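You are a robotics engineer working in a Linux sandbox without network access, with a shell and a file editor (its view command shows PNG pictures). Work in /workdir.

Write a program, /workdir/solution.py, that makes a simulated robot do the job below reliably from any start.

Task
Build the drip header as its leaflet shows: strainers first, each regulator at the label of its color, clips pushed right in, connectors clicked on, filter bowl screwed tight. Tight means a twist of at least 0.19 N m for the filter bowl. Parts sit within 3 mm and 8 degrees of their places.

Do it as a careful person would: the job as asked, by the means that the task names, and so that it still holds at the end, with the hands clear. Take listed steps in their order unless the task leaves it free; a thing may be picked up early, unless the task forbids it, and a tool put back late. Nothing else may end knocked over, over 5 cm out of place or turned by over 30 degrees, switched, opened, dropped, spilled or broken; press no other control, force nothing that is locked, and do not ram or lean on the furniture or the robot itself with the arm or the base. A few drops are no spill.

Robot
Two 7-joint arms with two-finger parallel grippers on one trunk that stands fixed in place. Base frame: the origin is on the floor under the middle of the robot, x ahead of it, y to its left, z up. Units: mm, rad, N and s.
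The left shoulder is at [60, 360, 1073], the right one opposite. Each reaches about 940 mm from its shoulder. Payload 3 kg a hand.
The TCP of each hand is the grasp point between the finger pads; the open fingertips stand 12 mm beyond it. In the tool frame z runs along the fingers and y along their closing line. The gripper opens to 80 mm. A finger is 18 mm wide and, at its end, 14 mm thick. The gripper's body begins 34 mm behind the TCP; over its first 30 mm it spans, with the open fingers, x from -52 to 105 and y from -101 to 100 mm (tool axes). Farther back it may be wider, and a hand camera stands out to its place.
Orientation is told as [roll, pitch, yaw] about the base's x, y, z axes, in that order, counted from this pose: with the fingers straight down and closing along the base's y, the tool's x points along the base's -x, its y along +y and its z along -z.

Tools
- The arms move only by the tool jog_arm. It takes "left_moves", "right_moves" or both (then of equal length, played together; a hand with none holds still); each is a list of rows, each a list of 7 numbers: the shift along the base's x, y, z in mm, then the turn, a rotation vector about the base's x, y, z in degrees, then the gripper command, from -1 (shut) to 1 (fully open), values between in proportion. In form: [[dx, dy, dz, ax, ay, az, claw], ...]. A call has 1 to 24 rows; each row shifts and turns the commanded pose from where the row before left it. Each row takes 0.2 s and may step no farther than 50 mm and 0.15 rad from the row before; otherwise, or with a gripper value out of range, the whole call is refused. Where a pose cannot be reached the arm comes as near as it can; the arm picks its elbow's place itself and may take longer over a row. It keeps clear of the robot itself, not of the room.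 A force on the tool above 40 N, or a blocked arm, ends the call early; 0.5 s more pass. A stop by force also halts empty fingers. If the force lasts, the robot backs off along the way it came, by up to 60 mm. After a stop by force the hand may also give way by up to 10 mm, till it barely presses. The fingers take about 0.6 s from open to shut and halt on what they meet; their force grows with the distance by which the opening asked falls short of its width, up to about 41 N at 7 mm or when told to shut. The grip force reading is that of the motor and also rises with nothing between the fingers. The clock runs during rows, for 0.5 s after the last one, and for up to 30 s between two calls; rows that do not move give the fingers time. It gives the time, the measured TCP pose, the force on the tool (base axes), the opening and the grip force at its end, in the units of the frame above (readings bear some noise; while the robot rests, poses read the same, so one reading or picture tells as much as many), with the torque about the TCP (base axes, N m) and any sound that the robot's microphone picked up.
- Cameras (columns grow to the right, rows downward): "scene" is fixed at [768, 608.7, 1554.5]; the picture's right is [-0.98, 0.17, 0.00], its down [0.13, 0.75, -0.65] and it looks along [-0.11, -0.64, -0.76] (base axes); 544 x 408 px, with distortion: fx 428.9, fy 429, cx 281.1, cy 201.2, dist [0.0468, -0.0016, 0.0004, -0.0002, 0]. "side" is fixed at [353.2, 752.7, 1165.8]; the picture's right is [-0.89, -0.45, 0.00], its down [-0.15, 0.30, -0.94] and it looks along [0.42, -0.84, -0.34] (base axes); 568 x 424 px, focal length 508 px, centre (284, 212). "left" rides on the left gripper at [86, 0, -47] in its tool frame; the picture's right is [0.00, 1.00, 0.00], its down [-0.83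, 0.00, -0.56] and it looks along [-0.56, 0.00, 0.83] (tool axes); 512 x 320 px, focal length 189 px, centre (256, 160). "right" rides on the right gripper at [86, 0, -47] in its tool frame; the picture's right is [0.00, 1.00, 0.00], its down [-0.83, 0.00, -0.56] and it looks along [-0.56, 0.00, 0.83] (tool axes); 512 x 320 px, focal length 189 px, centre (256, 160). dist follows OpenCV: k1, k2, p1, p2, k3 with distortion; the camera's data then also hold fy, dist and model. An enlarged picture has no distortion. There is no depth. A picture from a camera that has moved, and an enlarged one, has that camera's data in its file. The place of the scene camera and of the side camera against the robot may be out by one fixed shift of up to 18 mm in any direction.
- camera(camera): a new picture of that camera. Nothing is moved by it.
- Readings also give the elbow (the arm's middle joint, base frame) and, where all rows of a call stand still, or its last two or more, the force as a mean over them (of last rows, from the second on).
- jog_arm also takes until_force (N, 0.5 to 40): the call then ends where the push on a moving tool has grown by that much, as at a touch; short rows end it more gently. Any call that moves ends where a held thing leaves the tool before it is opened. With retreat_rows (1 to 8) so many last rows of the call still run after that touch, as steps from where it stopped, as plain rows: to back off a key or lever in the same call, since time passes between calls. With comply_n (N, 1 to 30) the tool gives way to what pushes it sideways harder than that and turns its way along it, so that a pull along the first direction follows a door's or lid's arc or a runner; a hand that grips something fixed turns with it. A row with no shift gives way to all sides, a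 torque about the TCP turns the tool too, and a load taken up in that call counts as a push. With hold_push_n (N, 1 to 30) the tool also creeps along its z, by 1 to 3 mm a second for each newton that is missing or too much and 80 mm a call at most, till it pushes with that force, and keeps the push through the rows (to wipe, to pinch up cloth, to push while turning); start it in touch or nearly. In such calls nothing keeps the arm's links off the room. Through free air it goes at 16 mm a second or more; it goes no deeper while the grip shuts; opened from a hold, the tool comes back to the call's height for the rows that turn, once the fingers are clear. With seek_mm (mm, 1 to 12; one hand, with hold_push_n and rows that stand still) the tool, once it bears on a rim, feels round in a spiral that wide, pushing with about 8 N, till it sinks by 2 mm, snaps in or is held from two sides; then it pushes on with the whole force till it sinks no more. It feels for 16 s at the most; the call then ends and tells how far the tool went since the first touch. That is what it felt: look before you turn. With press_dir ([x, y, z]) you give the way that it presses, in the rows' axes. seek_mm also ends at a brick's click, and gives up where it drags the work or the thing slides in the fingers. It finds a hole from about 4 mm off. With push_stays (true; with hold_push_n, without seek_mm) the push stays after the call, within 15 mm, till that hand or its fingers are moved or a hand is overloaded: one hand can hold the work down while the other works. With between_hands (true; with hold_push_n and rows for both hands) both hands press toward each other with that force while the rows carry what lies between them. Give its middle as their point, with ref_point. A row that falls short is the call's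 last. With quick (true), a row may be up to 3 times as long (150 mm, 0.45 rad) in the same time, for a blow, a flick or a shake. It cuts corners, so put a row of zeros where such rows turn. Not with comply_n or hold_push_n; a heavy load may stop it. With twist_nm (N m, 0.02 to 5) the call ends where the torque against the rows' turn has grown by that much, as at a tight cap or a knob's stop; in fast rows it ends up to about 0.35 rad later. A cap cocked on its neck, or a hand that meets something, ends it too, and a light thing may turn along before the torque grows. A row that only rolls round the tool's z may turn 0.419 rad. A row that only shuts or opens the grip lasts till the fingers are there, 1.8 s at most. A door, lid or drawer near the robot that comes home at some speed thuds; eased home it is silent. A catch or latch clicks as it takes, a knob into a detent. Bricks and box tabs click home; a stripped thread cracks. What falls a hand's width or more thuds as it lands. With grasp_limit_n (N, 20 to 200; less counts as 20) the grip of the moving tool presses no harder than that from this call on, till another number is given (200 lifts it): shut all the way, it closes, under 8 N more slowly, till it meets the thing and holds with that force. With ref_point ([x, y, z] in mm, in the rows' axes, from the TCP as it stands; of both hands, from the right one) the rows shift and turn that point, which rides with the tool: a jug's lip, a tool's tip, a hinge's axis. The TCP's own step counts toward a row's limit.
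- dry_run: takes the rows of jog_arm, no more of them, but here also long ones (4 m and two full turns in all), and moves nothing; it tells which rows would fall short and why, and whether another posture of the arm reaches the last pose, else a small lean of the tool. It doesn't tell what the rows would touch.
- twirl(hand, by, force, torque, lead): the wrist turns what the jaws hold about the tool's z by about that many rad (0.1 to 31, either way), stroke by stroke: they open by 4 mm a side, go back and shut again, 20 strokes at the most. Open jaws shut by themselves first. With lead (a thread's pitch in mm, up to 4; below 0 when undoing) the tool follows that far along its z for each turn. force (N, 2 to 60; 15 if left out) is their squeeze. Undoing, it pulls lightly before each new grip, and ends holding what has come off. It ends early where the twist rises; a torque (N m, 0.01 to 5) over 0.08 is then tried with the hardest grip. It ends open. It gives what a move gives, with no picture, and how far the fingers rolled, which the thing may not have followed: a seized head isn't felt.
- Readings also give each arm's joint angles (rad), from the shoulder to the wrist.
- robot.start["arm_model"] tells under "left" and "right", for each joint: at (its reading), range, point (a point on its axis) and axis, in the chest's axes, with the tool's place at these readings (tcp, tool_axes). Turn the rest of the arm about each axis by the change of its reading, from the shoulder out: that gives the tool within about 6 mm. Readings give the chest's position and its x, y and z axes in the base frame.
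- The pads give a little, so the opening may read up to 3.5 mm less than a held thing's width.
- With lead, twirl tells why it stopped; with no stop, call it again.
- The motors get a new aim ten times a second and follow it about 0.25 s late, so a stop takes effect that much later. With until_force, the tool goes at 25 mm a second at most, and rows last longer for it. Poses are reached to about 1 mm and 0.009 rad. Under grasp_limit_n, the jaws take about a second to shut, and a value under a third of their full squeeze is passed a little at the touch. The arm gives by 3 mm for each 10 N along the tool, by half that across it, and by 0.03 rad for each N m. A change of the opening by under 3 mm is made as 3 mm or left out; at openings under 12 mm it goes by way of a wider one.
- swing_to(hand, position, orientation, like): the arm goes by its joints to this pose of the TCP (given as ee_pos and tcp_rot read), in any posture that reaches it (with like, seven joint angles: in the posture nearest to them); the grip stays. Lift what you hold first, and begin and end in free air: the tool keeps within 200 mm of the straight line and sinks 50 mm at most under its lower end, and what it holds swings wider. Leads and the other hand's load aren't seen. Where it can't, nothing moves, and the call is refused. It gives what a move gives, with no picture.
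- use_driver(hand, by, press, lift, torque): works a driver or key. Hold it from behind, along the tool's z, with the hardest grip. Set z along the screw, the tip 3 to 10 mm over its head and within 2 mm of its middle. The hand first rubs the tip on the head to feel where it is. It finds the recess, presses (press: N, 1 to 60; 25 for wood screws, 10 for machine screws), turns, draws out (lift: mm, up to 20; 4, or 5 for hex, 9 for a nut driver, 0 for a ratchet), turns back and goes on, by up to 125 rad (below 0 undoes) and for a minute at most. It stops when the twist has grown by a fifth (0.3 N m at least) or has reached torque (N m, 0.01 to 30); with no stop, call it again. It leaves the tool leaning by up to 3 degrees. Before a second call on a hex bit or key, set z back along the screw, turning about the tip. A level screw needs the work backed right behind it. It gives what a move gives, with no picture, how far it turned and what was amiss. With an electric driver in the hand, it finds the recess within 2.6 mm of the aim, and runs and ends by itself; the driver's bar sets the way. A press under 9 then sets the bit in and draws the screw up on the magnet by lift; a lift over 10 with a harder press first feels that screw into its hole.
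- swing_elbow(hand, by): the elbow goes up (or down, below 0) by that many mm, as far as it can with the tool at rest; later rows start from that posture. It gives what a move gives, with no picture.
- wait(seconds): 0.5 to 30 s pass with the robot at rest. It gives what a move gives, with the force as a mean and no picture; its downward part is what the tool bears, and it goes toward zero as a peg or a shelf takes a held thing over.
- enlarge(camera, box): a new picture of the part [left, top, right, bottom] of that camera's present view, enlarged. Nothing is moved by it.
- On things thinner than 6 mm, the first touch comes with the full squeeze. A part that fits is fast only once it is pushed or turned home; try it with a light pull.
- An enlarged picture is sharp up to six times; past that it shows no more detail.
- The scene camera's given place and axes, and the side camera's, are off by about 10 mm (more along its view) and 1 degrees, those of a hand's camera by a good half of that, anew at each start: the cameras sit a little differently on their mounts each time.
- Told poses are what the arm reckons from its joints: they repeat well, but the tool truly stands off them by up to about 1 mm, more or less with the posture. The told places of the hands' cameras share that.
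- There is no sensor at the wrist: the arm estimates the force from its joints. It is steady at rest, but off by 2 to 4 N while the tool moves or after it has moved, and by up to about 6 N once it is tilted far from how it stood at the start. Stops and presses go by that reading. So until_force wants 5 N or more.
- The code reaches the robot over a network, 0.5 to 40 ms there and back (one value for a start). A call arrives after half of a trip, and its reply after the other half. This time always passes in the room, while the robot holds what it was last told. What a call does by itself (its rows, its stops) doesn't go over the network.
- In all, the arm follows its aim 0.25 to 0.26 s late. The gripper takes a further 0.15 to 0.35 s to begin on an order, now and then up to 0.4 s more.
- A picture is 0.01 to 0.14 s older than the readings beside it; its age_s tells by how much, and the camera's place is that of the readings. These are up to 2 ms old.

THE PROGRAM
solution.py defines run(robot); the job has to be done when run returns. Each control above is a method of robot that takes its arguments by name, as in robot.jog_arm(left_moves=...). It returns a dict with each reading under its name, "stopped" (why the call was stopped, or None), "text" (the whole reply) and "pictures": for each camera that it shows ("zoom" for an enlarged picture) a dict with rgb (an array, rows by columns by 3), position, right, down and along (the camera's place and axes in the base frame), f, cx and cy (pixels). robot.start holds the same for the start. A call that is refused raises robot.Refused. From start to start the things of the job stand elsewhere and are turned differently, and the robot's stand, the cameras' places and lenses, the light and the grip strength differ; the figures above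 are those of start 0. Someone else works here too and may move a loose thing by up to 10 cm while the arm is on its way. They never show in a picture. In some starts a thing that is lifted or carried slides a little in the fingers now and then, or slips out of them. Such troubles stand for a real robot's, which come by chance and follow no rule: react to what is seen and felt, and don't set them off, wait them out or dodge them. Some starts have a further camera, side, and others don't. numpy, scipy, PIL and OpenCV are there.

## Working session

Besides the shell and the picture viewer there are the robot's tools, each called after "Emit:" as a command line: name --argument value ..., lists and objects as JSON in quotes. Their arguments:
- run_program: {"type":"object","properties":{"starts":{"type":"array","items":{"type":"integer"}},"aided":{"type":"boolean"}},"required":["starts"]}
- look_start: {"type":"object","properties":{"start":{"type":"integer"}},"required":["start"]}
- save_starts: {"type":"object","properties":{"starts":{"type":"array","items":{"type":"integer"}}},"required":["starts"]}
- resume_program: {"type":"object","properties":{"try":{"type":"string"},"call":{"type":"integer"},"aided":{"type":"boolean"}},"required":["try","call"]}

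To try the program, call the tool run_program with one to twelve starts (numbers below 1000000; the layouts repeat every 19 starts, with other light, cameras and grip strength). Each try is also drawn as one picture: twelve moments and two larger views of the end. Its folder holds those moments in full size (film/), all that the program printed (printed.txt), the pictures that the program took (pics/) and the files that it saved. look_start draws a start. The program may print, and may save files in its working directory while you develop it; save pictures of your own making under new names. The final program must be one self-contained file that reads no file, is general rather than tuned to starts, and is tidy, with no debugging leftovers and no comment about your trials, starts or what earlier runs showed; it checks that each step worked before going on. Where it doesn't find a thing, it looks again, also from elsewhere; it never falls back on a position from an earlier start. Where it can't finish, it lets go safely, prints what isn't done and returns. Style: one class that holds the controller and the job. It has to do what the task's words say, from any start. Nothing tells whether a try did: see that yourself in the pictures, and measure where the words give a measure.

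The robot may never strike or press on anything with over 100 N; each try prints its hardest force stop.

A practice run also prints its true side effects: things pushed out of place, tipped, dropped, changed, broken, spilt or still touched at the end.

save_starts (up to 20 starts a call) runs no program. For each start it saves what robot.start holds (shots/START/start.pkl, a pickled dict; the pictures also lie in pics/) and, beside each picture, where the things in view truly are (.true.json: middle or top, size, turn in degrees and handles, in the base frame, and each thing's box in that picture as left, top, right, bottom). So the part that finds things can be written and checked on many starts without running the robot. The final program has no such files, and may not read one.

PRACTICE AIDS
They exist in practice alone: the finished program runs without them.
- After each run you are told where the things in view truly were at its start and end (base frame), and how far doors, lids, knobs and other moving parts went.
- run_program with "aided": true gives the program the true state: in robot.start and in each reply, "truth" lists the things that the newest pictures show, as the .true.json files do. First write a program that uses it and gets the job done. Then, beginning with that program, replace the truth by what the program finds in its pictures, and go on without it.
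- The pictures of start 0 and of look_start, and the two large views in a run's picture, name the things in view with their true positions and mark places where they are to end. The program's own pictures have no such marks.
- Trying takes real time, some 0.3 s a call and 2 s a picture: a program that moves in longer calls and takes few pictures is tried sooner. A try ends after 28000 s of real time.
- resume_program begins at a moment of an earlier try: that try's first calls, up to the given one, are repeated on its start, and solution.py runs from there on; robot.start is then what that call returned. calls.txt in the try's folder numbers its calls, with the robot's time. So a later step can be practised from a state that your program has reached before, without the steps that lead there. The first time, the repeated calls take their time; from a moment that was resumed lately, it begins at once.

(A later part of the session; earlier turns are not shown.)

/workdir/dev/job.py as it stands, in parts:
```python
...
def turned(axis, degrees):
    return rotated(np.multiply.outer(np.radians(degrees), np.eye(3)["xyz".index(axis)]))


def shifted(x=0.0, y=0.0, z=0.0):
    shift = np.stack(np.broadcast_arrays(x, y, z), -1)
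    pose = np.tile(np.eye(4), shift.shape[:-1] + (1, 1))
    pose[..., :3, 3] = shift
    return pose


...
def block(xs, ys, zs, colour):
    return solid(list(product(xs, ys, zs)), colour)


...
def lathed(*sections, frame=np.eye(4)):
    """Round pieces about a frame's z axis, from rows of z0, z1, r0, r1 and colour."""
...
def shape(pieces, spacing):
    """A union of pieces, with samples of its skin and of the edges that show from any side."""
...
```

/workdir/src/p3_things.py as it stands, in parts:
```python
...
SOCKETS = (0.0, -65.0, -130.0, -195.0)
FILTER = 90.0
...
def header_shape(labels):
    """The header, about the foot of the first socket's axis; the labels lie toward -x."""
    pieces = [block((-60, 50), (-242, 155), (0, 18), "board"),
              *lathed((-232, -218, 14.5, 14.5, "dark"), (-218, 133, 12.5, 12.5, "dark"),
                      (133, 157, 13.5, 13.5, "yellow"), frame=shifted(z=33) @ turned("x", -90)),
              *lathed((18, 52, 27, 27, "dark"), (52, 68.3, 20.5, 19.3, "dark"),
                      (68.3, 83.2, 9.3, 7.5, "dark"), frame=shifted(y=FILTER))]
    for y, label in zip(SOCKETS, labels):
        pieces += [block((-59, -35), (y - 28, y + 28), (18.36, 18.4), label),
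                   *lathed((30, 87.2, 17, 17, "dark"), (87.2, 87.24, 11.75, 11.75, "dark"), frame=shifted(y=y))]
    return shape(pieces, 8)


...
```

```bash
cd /workdir; cat src/p4_vision.py
```

```text
# ---------------------------------------------------------------- pictures

FILM = np.array([512, 320])
TOLD_MOUNT = shifted(86, 0, -47) @ turned("y", -34.14) @ turned("z", 90)

# Brightness, red over green and green over blue (logarithms, against the bench top): means, spreads.
COLOURS = {
    "bench": (-0.10, 0.00, 0.00, 0.17, 0.016, 0.016),
    "glass": (-0.12, 0.04, 0.06, 0.17, 0.03, 0.02),
    "white": (0.20, 0.13, 0.10, 0.20, 0.03, 0.025),
    "dark": (-1.00, 0.13, 0.07, 0.38, 0.045, 0.035),
    "mesh": (-0.62, 0.04, 0.01, 0.15, 0.028, 0.02),
    "board": (-0.45, 0.44, 0.35, 0.28, 0.06, 0.09),
    "wood": (-0.20, 0.34, 0.37, 0.30, 0.04, 0.06),
    "yellow": (-0.52, 0.33, 0.95, 0.38, 0.06, 0.26),
    "red": (-0.65, 1.00, 0.13, 0.30, 0.20, 0.06),
    "green": (-0.70, -0.38, 0.50, 0.35, 0.22, 0.13),
    "blue": (-0.50, -0.15, -0.36, 0.28, 0.14, 0.11),
}
CHANNELS = [*COLOURS, "label"]


def colour_features(rgb):
    logs = np.log(cv2.GaussianBlur(rgb.astype(np.float32), (0, 0), 0.8) + 12)
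    return logs @ np.float32([[1 / 3, 1, 0], [1 / 3, -1, 1], [1 / 3, 0, -1]])


def bench_tint(views):
    """The commonest bluish colour of a camera's pictures of the bench."""
    tints = np.vstack([colour_features(view.rgb)[::4, ::4, 1:].reshape(-1, 2) for view in views])
    counts, *bins = np.histogram2d(*tints.T, bins=40, range=[(-0.4, 0.0), (-0.35, 0.05)])
    peak = np.unravel_index(cv2.GaussianBlur(counts, (0, 0), 1).argmax(), counts.shape)
    rough = np.array([edges[index] for edges, index in zip(bins, peak)])
    return np.median(tints[np.abs(tints - rough).max(1) < 0.04], axis=0)


def colour_evidence(view):
    """For each pixel and channel, from -1 (another colour) to 1 (that colour)."""
    features = colour_features(view.rgb)
    features[..., 1:] -= view.camera.tint
    bench = np.abs(features[..., 1:]).max(2) < 0.03
    features[..., 0] -= np.percentile(features[bench, 0], 60) if bench.mean() > 0.03 else np.log(160)
    fits = [-4 * np.log1p((((features - np.float32(model[:3])) / np.float32(model[3:])) ** 2).sum(2) / 5)
            - np.float32(np.log(model[3:]).sum()) for model in COLOURS.values()]
    rivals = [fits[0], *(fit - 2 for fit in fits[1:])]
    second, best = np.sort([np.full_like(fits[0], -1), *rivals], axis=0)[-2:]
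    evidence = [np.tanh((fit - np.where(rival == best, second, best)) / 2) for fit, rival in zip(fits, rivals)]
    label = np.max([evidence[CHANNELS.index(colour)] for colour in LABEL_COLOURS], axis=0)
    return np.dstack([*evidence, label])


def eye(view):
    return view.tool @ view.camera.mount


def project(view, points):
    """Pixel places of points, their depths, and which of them lie in the picture."""
    return on_film(view, placed(inverted(eye(view)), points))


def on_film(view, points):
    depths = np.maximum(points[..., 2], 1)
    pixels = points[..., :2] * (view.f / depths)[..., None] + np.float32(view.centre)
    columns, rows = pixels[..., 0], pixels[..., 1]
    return pixels, depths, (depths > 20) & (columns > 1) & (rows > 1) & (columns < FILM[0] - 1) & (rows < FILM[1] - 1)


def sampled(image, pixels, inside, *channel):
    """The image's values at pixel places; 0 outside."""
    pixels = (pixels * inside[..., None]).astype(int)
    return image[(pixels[..., 1], pixels[..., 0], *channel)] * inside


def silhouette(view, pieces, pose, margin):
    """The pixels that the pieces cover, widened by a margin in mm."""
    mask = np.zeros(view.rgb.shape[:2], np.uint8)
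    for piece in pieces:
        pixels, depths, _ = project(view, placed(pose, piece.corners))
        if depths.min() > 5:
            fill(mask, pixels, margin * view.f / depths.mean(), 1)
    return mask > 0


def fill(image, corners, margin, value):
    """Paints the hull of the corners, widened by a margin."""
    hull = cv2.convexHull(np.round((corners - 0.5) * 16).astype(np.int32))
    cv2.fillConvexPoly(image, hull, value, shift=4)
    if margin >= 0.75:
        cv2.polylines(image, [hull], True, value, round(2 * margin), shift=4)


def explain(view, body, pose):
    """Takes a known thing's pixels out of the evidence for others."""
    for colour in {piece.colour for piece in body.pieces}:
        mask = silhouette(view, [piece for piece in body.pieces if piece.colour == colour], pose, 2)
        view.evidence[mask & (view.evidence[..., CHANNELS.index(colour)] > -0.6), 1:] = -0.25


def support(body, poses, views):
    """For each pose: the seen area of a thing, and that area counted by how its colours match."""
    channels = np.array([CHANNELS.index(colour) for colour in body.colours])
    skin, normals = np.float32(body.points), np.float32(body.normals)
    seen, matched = np.zeros(len(poses)), np.zeros(len(poses))
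    for view in views:
        local = np.float32(inverted(eye(view)) @ poses)
        near = np.flatnonzero(on_film(view, placed(local, skin[::len(skin) // 8]))[2].any(1))
        for some in np.array_split(near, len(near) // 500 + 1):
            pixels, _, inside = on_film(view, placed(local[some], skin))
            sights = unit(np.einsum("nij,ni->nj", local[some, :3, :3], -local[some, :3, 3]) - skin.mean(0))
            facing = np.maximum(sights @ normals.T, 0) * inside * body.spacing ** 2
            seen[some] += facing.sum(1)
            matched[some] += (facing * sampled(view.evidence, pixels, inside, channels)).sum(1)
    return seen, matched


def middle(body, pose):
    return placed(pose, (body.corners.min(0) + body.corners.max(0))[None] / 2)[..., 0, :]


def climb(body, poses, views, spread, rounds):
    """Random search from the poses for the best colour match; spread's rows are the free twists."""
    rng = np.random.default_rng(0)
    for step in range(rounds + 1):
        best = poses[np.argsort(-support(body, poses, views)[1])[:5]]
        twists = rng.normal(size=(70, len(spread))) @ spread * 0.7 ** step
        poses = np.r_[best, nudged(np.resize(best, (70, 4, 4)), twists, middle(body, best[0]))]
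    return best[0]


def hidden(points, viewpoint, body, pose):
    """Which of the points a body hides from a viewpoint."""
    local = placed(inverted(pose), np.r_[points, [viewpoint]])
    heights = body.planes[..., :3] @ local.T + body.planes[..., 3:] + 0.3
    starts, rises = heights[..., :-1], heights[..., -1:] - heights[..., :-1]
    crossing = -starts / np.where(np.abs(rises) < 1e-9, 1e-9, rises)
    enter = np.where(rises <= -1e-9, crossing, 0).max(1, initial=0)
    leave = np.where(rises > -1e-9, crossing, 1).min(1, initial=1)
    return (enter < leave).any(0)


def outline(body, pose, view, others):
    """The points of a thing's edges that a view shows, and their directions, in its own frame."""
    viewpoint, edges = eye(view)[:3, 3], [body.edges]
    for frame, z0, z1, r0, r1 in (piece.barrel for piece in body.pieces if piece.barrel):
        x, y, _ = placed(inverted(pose @ frame), viewpoint[None])[0]
        if z1 - z0 > 3 and np.hypot(x, y) > 1.5 * r0:
            for angle in np.arctan2(y, x) + np.array([-1, 1]) * np.arccos(r0 / np.hypot(x, y)):
                ends = np.c_[np.outer([r0, r1], [np.cos(angle), np.sin(angle)]), [z0, z1]]
                edges.append(stroke(*placed(frame, ends), 0.4 * body.spacing))
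    edges = np.vstack(edges)
    edges = edges[project(view, placed(pose, edges[:, :3]))[2]]
    for other, other_pose in [(body, pose), *others, *view.own_hand]:
        edges = edges[~hidden(placed(pose, edges[:, :3]), viewpoint, other, other_pose)]
    return edges[:, :3], edges[:, 3:]


def edge_planes(view, points, directions, reach):
    """Seeks an edge within reach of each point: the planes through the camera and it, and its contrast."""
    pixels, depths, _ = project(view, points)
    along = unit(project(view, points + 0.1 * directions)[0] - pixels)
    across = along[:, ::-1] * (-1, 1)
    span = max(2.5, reach * view.f / np.median(depths))
    offsets = np.arange(-round(2 * span) - 2, round(2 * span) + 3) / 2
    profile = 0
    for slide in (-1.5, 0, 1.5):
        probes = (pixels + slide * along)[:, None] + offsets[:, None] * across[:, None] - 0.5
        profile += cv2.remap(view.smooth, probes.astype(np.float32), None, cv2.INTER_LINEAR,
                             borderMode=cv2.BORDER_REPLICATE)
    slopes, offsets = np.linalg.norm(profile[:, 4:] - profile[:, :-4], axis=2) / 6, offsets[2:-2]
    peaks = (slopes[:, 1:-1] >= slopes[:, :-2]) & (slopes[:, 1:-1] > slopes[:, 2:])
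    strengths = peaks * np.sqrt(slopes[:, 1:-1]) * np.exp(-(offsets[1:-1] / span) ** 2)
    best, each = strengths.argmax(1) + 1, np.arange(len(points))
    before, at, after = (slopes[each, best + step] for step in (-1, 0, 1))
    found = offsets[best] + np.clip((before - after) / (before - 2 * at + after - 1e-6), -1, 1) / 4
    rays = np.c_[(pixels + found[:, None] * across - view.centre) / view.f, np.ones(len(points))]
    return unit(np.cross(rays, np.c_[along, np.zeros(len(points))])), at * peaks.any(1)


def sight(body, pose, view, others, reach):
    """Points of a thing's edges, each with the plane (camera axes) and the weight of the edge seen near it."""
    points, directions = outline(body, pose, view, others)
    if len(points) == 0:
        return view, points, points, np.zeros(0)
    normals, contrast = edge_planes(view, placed(pose, points), directions @ pose[:3, :3].T, reach)
    return view, points, normals, np.minimum(contrast / 12, 1) * (contrast > 2.5)


def fit_edges(body, pose, views, spread, reaches, others=(), camera=None, guesses=None):
    """Moves a pose, within the twists of spread, till the thing's edges lie on those in the views.

    Given a camera, its mount is fitted too; guesses are first poses, one for each view.
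    Returns the pose and the share of its edges that were found.
    """
    amounts = np.zeros(len(spread) + 6)
    mount_spread = np.diag([8, 8, 8, 0.02, 0.02, 0.02]) * (camera is not None)
    for reach in reaches:
        sightings = [sight(body, guess, view, others, reach)
                     for view, guess in zip(views, guesses or [pose] * len(views))]
        trust = np.hstack([sighting[3] for sighting in sightings])
        for scale in reach * np.array([8, 4, 2, 1, 0.5, 0.5] if guesses else [0.6, 0.33, 0.33]):
            pivot, slopes, misses = middle(body, pose), [], []
            for view, points, normals, _ in sightings:
                world, outward = placed(pose, points), normals @ eye(view)[:3, :3].T
                local = placed(inverted(eye(view)), world)
                slopes.append(np.c_[np.c_[outward, np.cross(world - pivot, outward)] @ spread.T,
                                    -np.c_[normals, np.cross(local, normals)] @ mount_spread])
                misses.append((normals * local).sum(1))
            slopes, misses = np.vstack(slopes), np.hstack(misses)
            weights = trust / (1 + (misses / scale) ** 2) / (0.5 * reach) ** 2
            change = -np.linalg.solve(slopes.T @ (weights[:, None] * slopes) + np.eye(len(amounts)),
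                                      slopes.T @ (weights * misses) + amounts)
            amounts += change
            pose = nudged(pose, change[:-6] @ spread, pivot)
            if camera:
                camera.mount = camera.mount @ nudged(np.eye(4), change[-6:] @ mount_spread, np.zeros(3))
        guesses = None
    return pose, ((np.abs(misses) < 0.7) & (trust > 0)).sum() / max(len(misses), 20)


def freedom(slide, spin, rise=0.0, tip=0.0):
    """Twists of a thing on the bench: mm along it, degrees about the vertical, mm up, degrees over."""
    return np.diag([slide, slide, rise, *np.radians([tip, tip, spin])])


def set_aside(view, fixtures, bench):
    """Clears the evidence of fixed things, the hand, and wide areas that are not the bench top."""
    foreign = view.evidence[..., 0] < 0
    for body, pose in fixtures:
        explain(view, body, pose)
        foreign &= ~silhouette(view, body.pieces, pose, 3)
    radius = round(36 * view.f / (eye(view)[2, 3] - bench))
    disc = cv2.getStructuringElement(cv2.MORPH_ELLIPSE, (2 * radius + 1,) * 2)
    padded = np.pad(np.uint8(foreign), 2 * radius, constant_values=1)
    wide = cv2.dilate(cv2.morphologyEx(padded, cv2.MORPH_OPEN, disc), np.ones((5, 5)))
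    view.foreign = wide[2 * radius:-2 * radius, 2 * radius:-2 * radius] > 0
    view.evidence[view.foreign, 1:] = -0.25
    for body, pose in view.own_hand:
        mask = silhouette(view, body.pieces, pose, 2)
        view.evidence[mask], view.foreign[mask] = 0, False


def resting(body, orientation):
    """The pose, so turned, of a thing that lies on z = 0 with its middle over the origin."""
    return shifted(*-middle(body, orientation)[:2], -placed(orientation, body.corners)[:, 2].min()) @ orientation


def proposals(body, rests, views, bench):
    """Poses of a thing, in each way it can rest, wherever the views show one of its colours."""
    step, poses = 1.6 * body.spacing, []
    channels = [CHANNELS.index(colour) for colour in set(body.colours)]
    tinted = [view.evidence[..., channels].max(2) for view in views]
    x, y = (axis.ravel() for axis in np.meshgrid(np.arange(470, 1050, step), np.arange(-680, 680, step)))
    for rest in rests:
        pose = shifted(z=bench) @ resting(body, rest)
        points = np.c_[x, y, np.full(len(x), middle(body, pose)[2])]
        votes = sum(sampled(image, *project(view, points)[::2]) for view, image in zip(views, tinted))
        upright = abs(rest[2, 2]) > 0.99 and all(piece.barrel for piece in body.pieces)
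        for yaw in [0] if upright else range(0, 360, 20):
            poses.append(shifted(x[votes > 0.5], y[votes > 0.5]) @ turned("z", yaw) @ pose)
    return np.concatenate(poses)


def settle(body, poses, views, others, loose):
    """The best pose of a thing near the given ones: flat on the bench or, if it is loose, propped up."""
    flat = [climb(body, pose[None], views, freedom(body.spacing, 10), 7) for pose in poses]
    pose = flat[np.argmax(support(body, np.array(flat), views)[1])]
    if not loose:
        return fit_edges(body, pose, views, freedom(4, 4), (4, 3, 2, 1.5), others)[0]
    propped = climb(body, np.array(flat), views, freedom(5, 8, 7, 14), 9)
    seen, matched = support(body, np.array([pose, propped]), views)
    if matched[1] > matched[0] + 0.08 * seen[0]:
        pose = propped
    return fit_edges(body, pose, views, freedom(2, 4, 2, 4), (3, 2, 1.5, 1, 1), others)[0]


def find(body, rests, count, views, bench, others, loose=True):
    """Up to count poses of things of one shape, best first; their pixels are taken out of the views."""
    poses, found = proposals(body, rests, views, bench), []
    places, ways = middle(body, poses), poses[:, 2].round(2)
    seen, matched = support(body, poses, views)
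    ranks = matched / (seen + 0.2 * len(body.points) * body.spacing ** 2)
    reach = 0.25 * np.ptp(body.corners, axis=0).max()
    for _ in range(count + 4):
        if len(found) == count or len(poses) == 0 or ranks.max() < -0.1:
            break
        near = np.flatnonzero(np.linalg.norm(places - places[ranks.argmax()], axis=1) < 2 * reach)
        near = near[np.argsort(-matched[near])]
        firsts = near[np.sort(np.unique(ways[near], axis=0, return_index=True)[1])[:2]]
        pose = settle(body, poses[firsts], views, others, loose)
        area, match = support(body, pose[None], views)
        ranks[np.linalg.norm(places - places[ranks.argmax()], axis=1) < reach] = -1
        if match[0] > 0.25 * area[0]:
            found.append(Record(pose=pose, match=match[0] / area[0]))
            for view in views:
                explain(view, body, pose)
            near = np.flatnonzero((np.linalg.norm(places - middle(body, pose), axis=1) < 5 * reach) & (ranks > -1))
            matched[near] = support(body, poses[near], views)[1]
            ranks[near] = matched[near] / (seen[near] + 0.2 * len(body.points) * body.spacing ** 2)
    return found
```

```bash
cd /workdir; cat dev/off.py dev/resid.py dev/py dev/build.sh; for f in /tmp/t4.py /tmp/t6.py /tmp/t7.py /tmp/t2.py; do echo "## $f"; cat $f; done; cat solution.py; nproc; free -g
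```

```text
import sys,time,pickle,json; sys.path.insert(0,'/workdir/dev')
from job import *
import job
from base import montage
np.set_printoptions(precision=2,suppress=True,linewidth=170)
def load(path):
    cams={h:Record(mount=TOLD_MOUNT.copy(),tint=None) for h in SIDES}
    V=[Record(**v) for v in pickle.load(open(path,'rb'))]
    for v in V:
        v.camera=cams[v.hand]; v.smooth=cv2.GaussianBlur(v.rgb.astype(np.float32),(0,0),.7)
        v.own_hand=[(FINGER,v.tool@turned('z',a)@shifted(y=40)) for a in(0,180)]
    for h in cams: cams[h].tint=bench_tint([v for v in V if v.hand==h][:6])
    for v in V: v.evidence=colour_evidence(v)
    return V,cams
PAL=np.array([(110,150,190),(0,255,255),(255,255,255),(0,0,0),(90,90,120),(150,80,40),(240,190,130),(255,255,0),(255,0,0),(0,200,0),(0,0,255)],np.uint8)
def classes(v):
    e=v.evidence[...,:11]; im=PAL[e.argmax(2)]; im[e.max(2)<=0]=(255,0,255); return im
def draw(v,things,k=2):
    im=cv2.resize(v.rgb,None,fx=k,fy=k,interpolation=cv2.INTER_CUBIC)
    for b,P in things:
        p,_=outline(b,P,v,[]); 
        if len(p):
            for u in project(v,placed(P,p))[0]: cv2.circle(im,tuple(np.round((u*k-.5)*8).astype(int).tolist()),7,(255,0,255),-1,cv2.LINE_AA,3)
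    return im
def truth(i):
    T={}
    for c in('scene','side','left','right'):
        import glob
        for f in glob.glob(f'/workdir/shots/{i}/**/*{c}*.true.json',recursive=True):
            d=json.load(open(f)); d=d['things'] if isinstance(d,dict) else d
            for t in d: T[t['name'],tuple(t['centre'])]=t
    return list(T.values())
def calibrated(i):
    V,cams=load(f'/workdir/data/v{i}.pkl'); cal=pickle.load(open('/workdir/data/cal.pkl','rb'))
    for h in cams: cams[h].mount=cal[i,h][1]
    P=cal[i,'left'][0].copy(); P[:3,3]=(P[:3,3]+cal[i,'right'][0][:3,3])/2
    return V,P
from off import *
def groups(B,pts,dirs):
    """label, and two offset directions per sample"""
    lab=np.full(len(pts),'',object); D=np.zeros((len(pts),2,3))
    for n,p in enumerate(B.pieces):
        if p.barrel:
            F,z0,z1,r0,r1=p.barrel; q=placed(inverted(F),pts); r=np.hypot(q[:,0],q[:,1]); rad=np.c_[q[:,:2]/(r[:,None]+1e-9),0*r]@F[:3,:3].T; ax=F[:3,2]; par=np.abs(dirs@ax)
            for nm,m in[(f'circ r{r0} z{z0}',(abs(r-r0)<.05)&(abs(q[:,2]-z0)<.06)&(par<.1)),(f'circ r{r1} z{z1}',(abs(r-r1)<.05)&(abs(q[:,2]-z1)<.06)&(par<.1)),(f'sil r{r0} z{z0}-{z1}',(par>.8)&(q[:,2]>z0)&(q[:,2]<z1)&(abs(r-r0-(r1-r0)*(q[:,2]-z0)/(z1-z0))<.05))]:
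                m&=lab==''; lab[m]=nm; D[m,0]=rad[m]; D[m,1]=ax*(nm[0]=='c')
    for i in np.flatnonzero(lab==''):
        a=np.abs(dirs[i]).argmax(); o=[k for k in range(3) if k!=a]; lab[i]='line '+' '.join(f'{"xyz"[k]}{pts[i,k]:.1f}' for k in o) if abs(dirs[i,a])>.999 else 'slant'; D[i]=np.eye(3)[o]
    return lab,D
def report(B,items,reach=1.8,minn=60,free=True):
    R={}
    for P,v,oth in items:
        if free:
            sp=np.c_[eye(v)[:3,:2].T,np.zeros((2,3))]*1.5; P,s=fit_edges(B,P,[v],sp,(1.5,1),oth)
            if s<.35: continue
        pts,dirs=outline(B,P,v,oth)
        if len(pts)<10: continue
        n,c=edge_planes(v,placed(P,pts),dirs@P[:3,:3].T,reach); miss=(n*placed(inverted(eye(v))@P,pts)).sum(1); nb=n@(inverted(eye(v))@P)[:3,:3]
        lab,D=groups(B,pts,dirs); J=np.einsum('nij,nj->ni',D,nb)
        for l in set(lab): m=lab==l; R.setdefault(l,[]).append(np.c_[J[m],miss[m],c[m]])
    for l in sorted(R):
        A=np.vstack(R[l]); n0=len(A); A=A[A[:,3]>2.5]
        if len(A)<minn: continue
        x=np.zeros(2)
        for _ in range(10):
            r=A[:,2]+A[:,:2]@x; w=np.minimum(A[:,3]/12,1)/(1+(r/.35)**2); x-=np.linalg.solve(A[:,:2].T@(w[:,None]*A[:,:2])+.002*w.sum()*np.eye(2),A[:,:2].T@(w*r)+.002*w.sum()*x)
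        print(f'  {l:26s} n={n0:6d} sharp={len(A)/n0:.2f} c={np.median(A[:,3]):4.0f} med={np.median(abs(A[:,2])):.2f}->{np.median(abs(r)):.2f} d={x}')
#!/bin/sh
sh /workdir/dev/build.sh
OMP_NUM_THREADS=1 OPENBLAS_NUM_THREADS=1 PYTHONPATH=$PYTHONPATH:/workdir/dev exec python3 "$@"
cat /workdir/src/p[1-9]_*.py > /workdir/dev/job.py
## /tmp/t4.py
from off import *
from multiprocessing import Pool
H=header_shape(['green','red','yellow','blue'])
def one(i):
    t0=time.time(); V,P=calibrated(i); V=V[:12]; T=truth(i); z=P[2,3]; out=[]; msg=[]
    for v in V: explain(v,H,P)
    rk=find(BODIES['rack'],[STANDING],1,V,z,[(H,P)],False); fx=[(H,P)]+[(BODIES['rack'],r.pose) for r in rk]
    for v in V: set_aside(v,fx,z)
    msg.append(f'rack {rk[0].pose[:3,3]-P[:3,3]} {rk[0].match:.2f}' if rk else 'NO RACK')
    for k,b in BODIES.items():
        if k=='rack': continue
        n=4 if k in('clip','connector','strainer') else 1
        F=find(b,[STANDING] if k=='clip' else [STANDING,LYING],n+EXTRA,V,z,fx); s=k[:5]+':'
        for m,f in enumerate(F):
            c=middle(b,f.pose); tt=[t for t in T if all(w in t['name'] for w in k.split())]; d=min([np.linalg.norm(c-t['centre']) for t in tt]+[999])
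            s+=f' {f.match:.2f}' +('X' if m>=n else f'({d:.1f})' if d<20 else '(-)')
            if m<n: out.append((k,f.pose))
        if len(F)<n: s+=' MISSING'
        msg.append(s)
    pickle.dump((out,fx[1][1] if rk else None),open(f'/workdir/data/d{i}.pkl','wb'))
    return f'{i} {time.time()-t0:.0f}s '+' '.join(msg)
EXTRA=0
with Pool(2) as p:
    for r in p.imap(one,[int(a) for a in sys.argv[1:]] or range(19)): print(r)
## /tmp/t6.py
from off import *
H=header_shape(['green','red','yellow','blue']); ims=[]
for a in sys.argv[1:]:
    i,k,n=a.split(','); i=int(i); V,P=calibrated(i); D,R=pickle.load(open(f'/workdir/data/d{i}.pkl','rb'))
    if k[0].isdigit(): c=np.array([float(k),float(n),770])
    else: kk,p=[d for d in D if k in d[0]][int(n)]; c=middle(BODIES[kk],p); print(a,c,p[:3,2])
    vs=sorted([v for v in V[:12] if project(v,c[None])[2][0]],key=lambda v:np.linalg.norm(eye(v)[:3,3]-c))
    for v in (vs*2)[:2]:
        u=project(v,c[None])[0][0].astype(int); im=draw(v,[(BODIES[k_],p_) for k_,p_ in D]); cl=cv2.resize(classes(v),None,fx=2,fy=2,interpolation=0)
        for m in(im,cl): ims.append(np.pad(m,((100,100),(100,100),(0,0)))[2*u[1]:2*u[1]+200,2*u[0]:2*u[0]+200])
montage(ims,8,'/tmp/a.png')
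## /tmp/t7.py
from resid import *
H=header_shape(['green','red','yellow','blue']); cal=pickle.load(open('/workdir/data/cal.pkl','rb'))
def gen():
    for i in (0,2,3,6,8,10,11,15,16,17):
        V,P=calibrated(i)
        for v in V:
            if support(H,P[None],[v])[0][0]>25000: yield cal[i,v.hand][0],v,[]
report(H,gen(),minn=300)
## /tmp/t2.py
from off import *
H=header_shape(['green','red','yellow','blue']); out={}
for i in range(19):
    V,cams=load(f'/workdir/data/v{i}.pkl'); P=pickle.load(open(f'/workdir/data/h{i}.pkl','rb')); r=[]
    for h in cams:
        vs=[v for v in V if v.hand==h and support(H,P[None],[v])[0][0]>12000]
        G=[climb(H,P[None],[v],freedom(8,0),7) for v in vs]
        Q,s=fit_edges(H,P,vs,freedom(10,2,10),[3,3,2.5,2,2,1.5,1.5,1,1],camera=cams[h],guesses=G); d=difference(TOLD_MOUNT,cams[h].mount)
        r.append(f'{len(vs)} {Q[:3,3]} {np.degrees(difference(np.eye(4),Q)[1][2]):.2f} {s:.2f} {d[0].round(1)}'); out[i,h]=(Q,cams[h].mount)
    print(i,*r)
pickle.dump(out,open('/workdir/data/cal.pkl','wb'))
import sys,pickle; sys.path.insert(0,'/workdir/dev')
from job import *
np.set_printoptions(precision=2,suppress=True,linewidth=160)
def run(robot):
    j=DripHeaderJob(robot); V=[]
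    def go(h,P):
        q=j.travel(h,P); s,t=difference(j.tool(h),P)
        if np.abs(s).max()>2 or j.readings['stopped']: print(h,P[:3,3],s,t,q,np.array(j.readings[h+'_joint angles']),j.readings['stopped'],j.readings['time'])
    park={h:shifted(430,520*s,1060)@leaning(0,20,-1) for h,s in SIDES.items()}
    for h in SIDES: go(h,park[h])
    for h,s in SIDES.items():
        for x,y in[(630,460),(790,460),(790,280),(790,90),(630,90),(630,280)]:
            go(h,shifted(x-45,s*y,953)@leaning(-10*s if y>400 else 0,34)); V.append(j.look(h))
        go(h,park[h]); j.cameras[h].tint=bench_tint(V[-6:])
    for v in V: v.evidence=colour_evidence(v)
    H=header_shape(['label']*4); x,y,a=np.meshgrid(np.arange(700,950,30),np.arange(-200,350,40),[-20,0,20])
    P=climb(H,shifted(x.ravel(),y.ravel(),740)@turned('z',a.ravel()),[V[3],V[4],V[9],V[10]],freedom(20,8),8)
    for h,s in SIDES.items():
        T=P[:3,3]+[-10,-70+50*s,50]
        for az,t,side,d in[(-15,12,-1,250),(-65,10,-1,260),(30,10,-1,250),(-15,35,-1,240),(-55,50,1,220)]:
            for dd in(d,d+40,d+80,d+120):
                Q=j.vantage(h,T,dd,leaning(az*s,t,side))
                if inverse(j.arms[h],Q[None])[1][0]<4 and placed(Q,hand_points(80))[:,2].min()>740+110: go(h,Q); V.append(j.look(h,T,2)); break
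            else: print('no view',h,az,t)
        go(h,park[h])
    pickle.dump([{k:getattr(v,k) for k in('hand','tool','rgb','f','centre')} for v in V],open('views.pkl','wb')); pickle.dump(P,open('hdr.pkl','wb'))
2
               total        used        free      shared  buff/cache   available
Mem:               3           0           3           0           0           3
Swap:              0           0           0
```

View /workdir/start0/pics/000_scene.png

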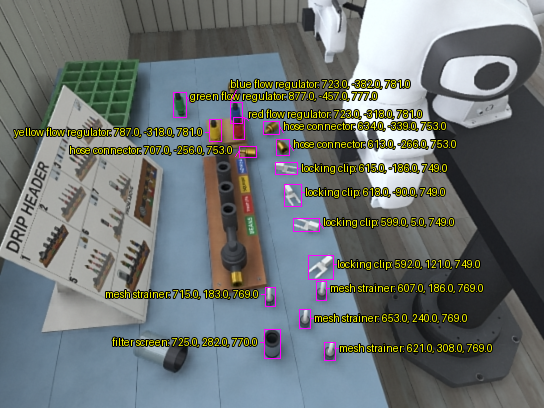

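```bash
cd /workdir; python3 - <<'E'
s=open('src/p3_things.py').read()
old=s[s.index('    pieces = [block((-60, 50)'):s.index('    return shape(pieces, 8)')]
new='''    pieces = [block((-59.6, 50), (-243.5, 155), (0, 17.4), "board"),
              *lathed((-233, -219, 14.1, 14.1, "dark"), (-219, 133, 12.2, 12.2, "dark"),
                      (133, 155.2, 13.1, 13.1, "yellow"), frame=shifted(z=33) @ turned("x", -90)),
              *lathed((19, 52, 26.8, 26.8, "dark"), (52, 68.3, 20.5, 19.6, "dark"),
                      (68.3, 83.2, 9.3, 8, "dark"), frame=shifted(y=FILTER))]
    for y, label in zip(SOCKETS, labels):
        pieces += [block((-58.5, -35), (y - 28, y + 28), (18.36, 18.4), label),
                   *lathed((30, 87.1, 16.9, 16.9, "dark"), (87.1, 87.14, 11.6, 11.6, "dark"), frame=shifted(y=y))]
'''
s=s.replace(old,new); open('src/p3_things.py','w').write(s)
E
dev/py /tmp/t2.py; dev/py /tmp/t4.py
```

```text
0 9 [775.14  -5.01 739.93] -0.02 0.78 [ 3.2  0.7 -7. ] 9 [774.56  -4.93 740.32] 0.12 0.75 [ 7.   0.2 -2.2]
1 8 [825.66  44.63 740.06] -0.01 0.78 [-6.1 -2.9  3.5] 8 [824.8   45.04 740.04] -0.08 0.66 [-2.7 -0.  -0.5]
2 11 [774.99 145.02 740.19] 0.01 0.74 [ 3.4 -4.4  4. ] 9 [774.37 145.18 740.33] 0.09 0.70 [ 6.4 -4.5 -3.3]
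3 7 [775.16 -54.59 739.81] -0.10 0.78 [-2.7 -2.4  0.8] 11 [774.08 -54.64 740.54] 0.01 0.69 [  7.7  -5.5 -10.8]
4 7 [775.17 -55.34 739.79] -0.00 0.74 [-1.6 -2.3  4.1] 11 [774.43 -55.1  739.94] 0.03 0.67 [ 3.7 -0.8 -9.1]
5 8 [773.87  43.82 740.73] -0.08 0.71 [-7.3  0.8  1. ] 9 [775.03  45.04 739.95] -0.07 0.75 [12.5  2.6 -7.3]
6 9 [774.67  -5.1  739.83] 0.08 0.77 [ 1.4 -0.2  5.2] 9 [774.89  -5.31 739.85] -0.03 0.69 [-4.2 -4.8  1.1]
7 9 [774.93  -5.91 740.76] 0.04 0.71 [ 2.5 -2.7 -1.7] 10 [775.43  -4.79 740.57] -0.04 0.71 [ 7.6  2.8 -6.6]
8 8 [824.71  94.81 740.79] -0.01 0.77 [ 0.9 -1.2 -7.4] 8 [825.43  94.35 739.54] -0.02 0.73 [ 5.1  0.3 -9.1]
9 8 [776.29  44.85 739.32] 0.00 0.70 [-0.6 -3.4 -2.8] 9 [775.01  44.72 738.33] 0.07 0.67 [0.7 0.5 4.9]
10 8 [774.9   45.04 739.52] -0.05 0.77 [-0.5 -2.5 -2.1] 9 [774.23  45.01 739.93] -0.06 0.72 [ 9.8  1.2 -3.8]
11 8 [825.24  45.46 740.32] 0.04 0.78 [-1.1  2.   6.8] 8 [824.59  45.52 739.15] 0.00 0.74 [ 5.3 -6.5  1.3]
12 11 [825.18 195.28 740.2 ] 0.05 0.72 [-1.   1.8 -2.5] 5 [823.01 196.14 739.12] 0.36 0.73 [ 5.4 -2.1 -8.8]
13 9 [775.67  -4.9  739.18] 0.04 0.77 [ 1.6 -1.   1.8] 9 [774.4   -5.96 740.41] -0.02 0.73 [-3.  -0.1  1.5]
14 7 [876.27  44.46 739.45] 0.14 0.68 [ 0.1  2.6 -0.1] 7 [875.49  44.98 739.94] -0.13 0.73 [-3.   1.6  2.6]
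15 10 [825.27 146.26 739.53] 0.03 0.78 [-2.  -0.3  1.8] 7 [824.53 146.24 739.88] 0.12 0.69 [  6.6   2.5 -12.3]
16 8 [774.87  45.39 740.6 ] -0.01 0.76 [ 0.  -0.3 -1.3] 9 [775.27  44.84 740.39] -0.06 0.76 [-1.1 -0.2  7.9]
17 11 [775.17 144.88 739.92] 0.01 0.74 [ 5.8  5.9 -3. ] 7 [775.78 144.75 739.22] -0.19 0.77 [-2.6  2.8  0. ]
18 7 [775.61 -54.43 739.87] 0.21 0.75 [ 8.7  3.6 -6.6] 11 [773.61 -53.84 740.08] 0.08 0.73 [ 1.3  3.3 -3.1]
0 15s rack [ -18.94 -342.16   -0.  ] 0.33 green: 0.68(1.5) red r: 0.61(0.8) yello: 0.64(0.6) blue : 0.64(0.8) conne: 0.79(-) 0.73(1.0) 0.74(1.4) 0.75(1.9) bowl: 0.63(-) scree: 0.66(0.2) clip: 0.91(0.2) 0.84(0.7) 0.77(0.5) 0.73(0.5) strai: 0.44(0.6) 0.50(1.0) 0.53(1.0) 0.44(0.8)
1 17s rack [ -20.93 -341.77    0.  ] 0.49 green: 0.55(1.3) red r: 0.63(0.5) yello: 0.64(0.5) blue : 0.64(0.8) conne: 0.72(-) 0.68(1.0) 0.62(1.7) 0.58(0.4) bowl: 0.58(-) scree: 0.72(0.2) clip: 0.70(1.2) 0.84(1.0) 0.68(0.9) 0.78(1.4) strai: 0.51(0.7) 0.51(1.2) 0.47(0.8) 0.48(1.1)
2 14s rack [ -19.46 -343.56    0.  ] 0.72 green: 0.70(1.2) red r: 0.69(0.8) yello: 0.62(0.5) blue : 0.78(1.2) conne: 0.68(-) 0.70(1.2) 0.62(1.4) 0.70(1.5) bowl: 0.62(-) scree: 0.53(0.9) clip: 0.86(0.6) 0.89(1.1) 0.80(0.8) 0.77(0.7) strai: 0.43(1.0) 0.41(0.7) 0.34(0.9) 0.43(0.9)
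3 18s rack [ -19.96 -343.47    0.  ] 0.49 green: 0.74(1.6) red r: 0.59(1.7) yello: 0.66(1.9) blue : 0.63(1.6) conne: 0.61(2.6) 0.70(-) 0.67(2.3) 0.64(0.7) bowl: 0.56(-) scree: 0.57(1.0) clip: 0.90(0.8) 0.70(1.2) 0.81(1.3) 0.84(0.7) strai: 0.46(0.8) 0.39(1.4) 0.37(0.8) 0.50(0.8)
4 17s rack [ -19.43 -345.4     0.  ] 0.81 green: 0.77(0.6) red r: 0.71(0.7) yello: 0.61(0.8) blue : 0.78(1.4) conne: 0.88(13.7) 0.64(0.8) 0.67(-) 0.73(1.2) bowl: 0.53(-) scree: 0.66(0.4) clip: 0.83(0.8) 0.71(0.4) 0.95(1.3) 0.72(0.5) strai: 0.44(1.2) 0.50(1.4) 0.43(1.2) 0.43(1.5)
5 15s rack [ -18.95 -341.92   -0.  ] 0.33 green: 0.73(0.7) red r: 0.62(0.4) yello: 0.67(0.5) blue : 0.68(0.5) conne: 0.75(0.6) 0.80(-) 0.58(1.3) 0.76(1.6) bowl: 0.26(-) scree: 0.65(2.1) clip: 0.82(0.5) 0.83(0.5) 0.70(1.5) 0.71(1.6) strai: 0.45(1.5) 0.44(1.4) 0.49(0.6) 0.45(1.5)
6 15s rack [ -19.26 -344.19    0.  ] 0.89 green: 0.69(1.0) red r: 0.81(0.9) yello: 0.66(1.2) blue : 0.85(0.5) conne: 0.59(0.9) 0.75(1.4) 0.58(-) 0.62(1.2) bowl: 0.60(-) scree: 0.73(0.6) clip: 0.88(0.6) 0.80(0.7) 0.78(0.4) 0.82(0.3) strai: 0.52(0.8) 0.50(1.0) 0.46(0.9) 0.42(0.6)
7 16s rack [ -19.35 -343.17    0.  ] 0.72 green: 0.75(0.8) red r: 0.59(0.9) yello: 0.75(1.5) blue : 0.86(1.1) conne: 0.74(1.0) 0.62(1.1) 0.54(1.9) 0.57(-) bowl: 0.28(-) scree: 0.56(1.5) clip: 0.89(2.2) 0.94(1.9) 0.86(1.8) 0.80(1.7) strai: 0.47(1.0) 0.48(1.2) 0.48(1.0) 0.44(1.2)
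8 18s rack [ -20.94 -342.75    0.  ] 0.34 green: 0.75(1.2) red r: 0.61(0.7) yello: 0.64(0.9) blue : 0.69(0.8) conne: 0.75(-) 0.61(0.9) 0.62(1.2) 0.60(1.5) bowl: 0.44(-) scree: 0.59(1.2) clip: 0.81(0.9) 0.94(0.7) 0.68(0.6) 0.80(0.7) strai: 0.35(0.4) 0.44(0.6) 0.47(0.3) 0.41(0.5)
9 16s rack [ -20.18 -343.11   -0.  ] 0.46 green: 0.75(0.6) red r: 0.59(1.0) yello: 0.62(0.8) blue : 0.68(1.0) conne: 0.78(13.0) 0.70(1.4) 0.79(-) 0.55(0.6) bowl: 0.64(-) scree: 0.73(3.0) clip: 0.83(1.8) 0.88(2.0) 0.88(2.3) 0.67(1.4) strai: 0.44(2.5) 0.51(1.8) 0.43(1.8) 0.42(2.1)
10 15s rack [ -20.13 -343.62    0.  ] 0.65 green: 0.73(1.9) red r: 0.66(1.7) yello: 0.69(1.4) blue : 0.67(1.4) conne: 0.65(1.7) 0.71(-) 0.66(1.0) 0.25(2.3) bowl: 0.44(-) scree: 0.60(0.9) clip: 0.81(0.7) 0.85(1.0) 0.73(1.1) 0.67(-) strai: 0.40(1.0) 0.45(0.8) 0.41(0.2) 0.43(0.6)
11 16s rack [ -20.12 -344.48    0.  ] 0.70 green: 0.64(0.8) red r: 0.66(0.9) yello: 0.64(0.5) blue : 0.77(1.1) conne: 0.73(2.1) 0.71(0.5) 0.58(0.8) 0.62(-) bowl: 0.28(-) scree: 0.72(0.4) clip: 0.83(0.9) 0.80(0.5) 0.72(0.4) 0.83(1.0) strai: 0.47(1.1) 0.45(1.3) 0.41(1.0) 0.45(-)
12 18s rack [ -19.26 -346.29    0.  ] 0.70 green: 0.64(1.0) red r: 0.55(1.2) yello: 0.79(1.5) blue : 0.76(1.4) conne: 0.68(1.1) 0.68(-) 0.73(0.7) 0.58(0.8) bowl: MISSING scree: 0.63(0.7) clip: 0.82(0.4) 0.73(0.2) 0.70(0.2) 0.80(0.7) strai: 0.45(0.9) 0.41(1.2) 0.39(1.5) 0.34(1.3)
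13 15s rack [ -20.4  -344.43    0.  ] 0.71 green: 0.75(2.7) red r: 0.63(2.0) yello: 0.64(2.5) blue : 0.78(2.5) conne: 0.84(12.6) 0.72(-) 0.74(1.9) 0.68(1.6) bowl: 0.37(-) scree: 0.58(1.3) clip: 0.79(1.6) 0.85(1.0) 0.74(0.7) 0.63(1.9) strai: 0.44(1.1) 0.44(1.2) 0.34(1.6) 0.45(1.3)
14 16s rack [ -22.46 -342.85    0.  ] 0.53 green: 0.67(2.3) red r: 0.64(0.7) yello: 0.81(1.9) blue : 0.77(1.3) conne: 0.80(-) 0.73(0.8) 0.71(1.5) 0.67(0.9) bowl: 0.40(-) scree: 0.59(0.8) clip: 0.86(1.0) 0.85(1.2) 0.82(1.2) 0.67(0.4) strai: 0.46(1.3) 0.45(1.5) 0.47(1.7) 0.36(1.6)
15 16s rack [ -19.86 -345.11    0.  ] 0.90 green: 0.76(1.6) red r: 0.76(1.1) yello: 0.67(1.9) blue : 0.84(0.8) conne: 0.69(1.5) 0.78(1.3) 0.64(1.5) 0.45(-) bowl: 0.46(-) scree: 0.56(1.4) clip: 0.71(1.2) 0.78(1.6) 0.66(1.4) 0.88(1.5) strai: 0.51(1.2) 0.51(1.7) 0.40(1.1) 0.34(1.7)
16 14s rack [ -19.49 -343.2     0.  ] 0.72 green: 0.72(0.9) red r: 0.84(0.6) yello: 0.67(0.6) blue : 0.75(0.6) conne: 0.63(1.2) 0.80(0.6) 0.68(2.1) 0.60(-) bowl: 0.30(-) scree: 0.61(1.6) clip: 0.68(1.3) 0.83(0.7) 0.85(0.6) 0.85(0.6) strai: 0.45(0.9) 0.39(0.7) 0.42(1.0) 0.50(1.3)
17 14s rack [ -19.39 -344.16    0.  ] 0.74 green: 0.74(1.1) red r: 0.65(0.5) yello: 0.74(0.5) blue : 0.64(1.0) conne: 0.75(-) 0.63(1.5) 0.65(0.8) 0.58(0.6) bowl: 0.49(-) scree: 0.58(0.7) clip: 0.78(0.9) 0.80(0.4) 0.76(1.1) 0.80(0.4) strai: 0.41(0.7) 0.35(1.8) 0.45(1.0) 0.45(2.0)
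18 13s rack [ -20.11 -342.74    0.  ] 0.55 green: 0.67(3.6) red r: 0.57(2.1) yello: 0.62(2.3) blue : 0.64(2.2) conne: 0.68(1.6) 0.77(2.9) 0.71(-) 0.48(1.6) bowl: 0.43(-) scree: 0.59(0.9) clip: 0.66(1.6) 0.75(2.1) 0.79(0.4) 0.64(1.6) strai: 0.44(0.9) 0.45(1.8) 0.36(0.7) 0.31(1.2)
```

```bash
cd /workdir; dev/py /tmp/t6.py 5,bowl,0 7,bowl,0 11,bowl,0 16,bowl,0 13,bowl,0 4,conn,0 10,clip,3 11,strai,3 && echo ok
```

```text
5,bowl,0 [833.36 303.96 783.39] [-0.  0.  1.]
7,bowl,0 [814.85 229.17 785.04] [-0. -0.  1.]
11,bowl,0 [824.65 265.76 783.62] [-0.01 -0.    1.  ]
16,bowl,0 [846.61 275.61 765.75] [-0.17  0.99 -0.02]
13,bowl,0 [768.94 249.3  781.38] [-0.    0.01  1.  ]
4,conn,0 [ 603.05 -444.82  762.62] [ 0.01 -0.01  1.  ]
10,clip,3 [ 977.91 -237.58  749.34] [ 0.08 -0.    1.  ]
11,strai,3 [1025.94 -193.16  752.36] [-0.64  0.58 -0.51]
ok
```

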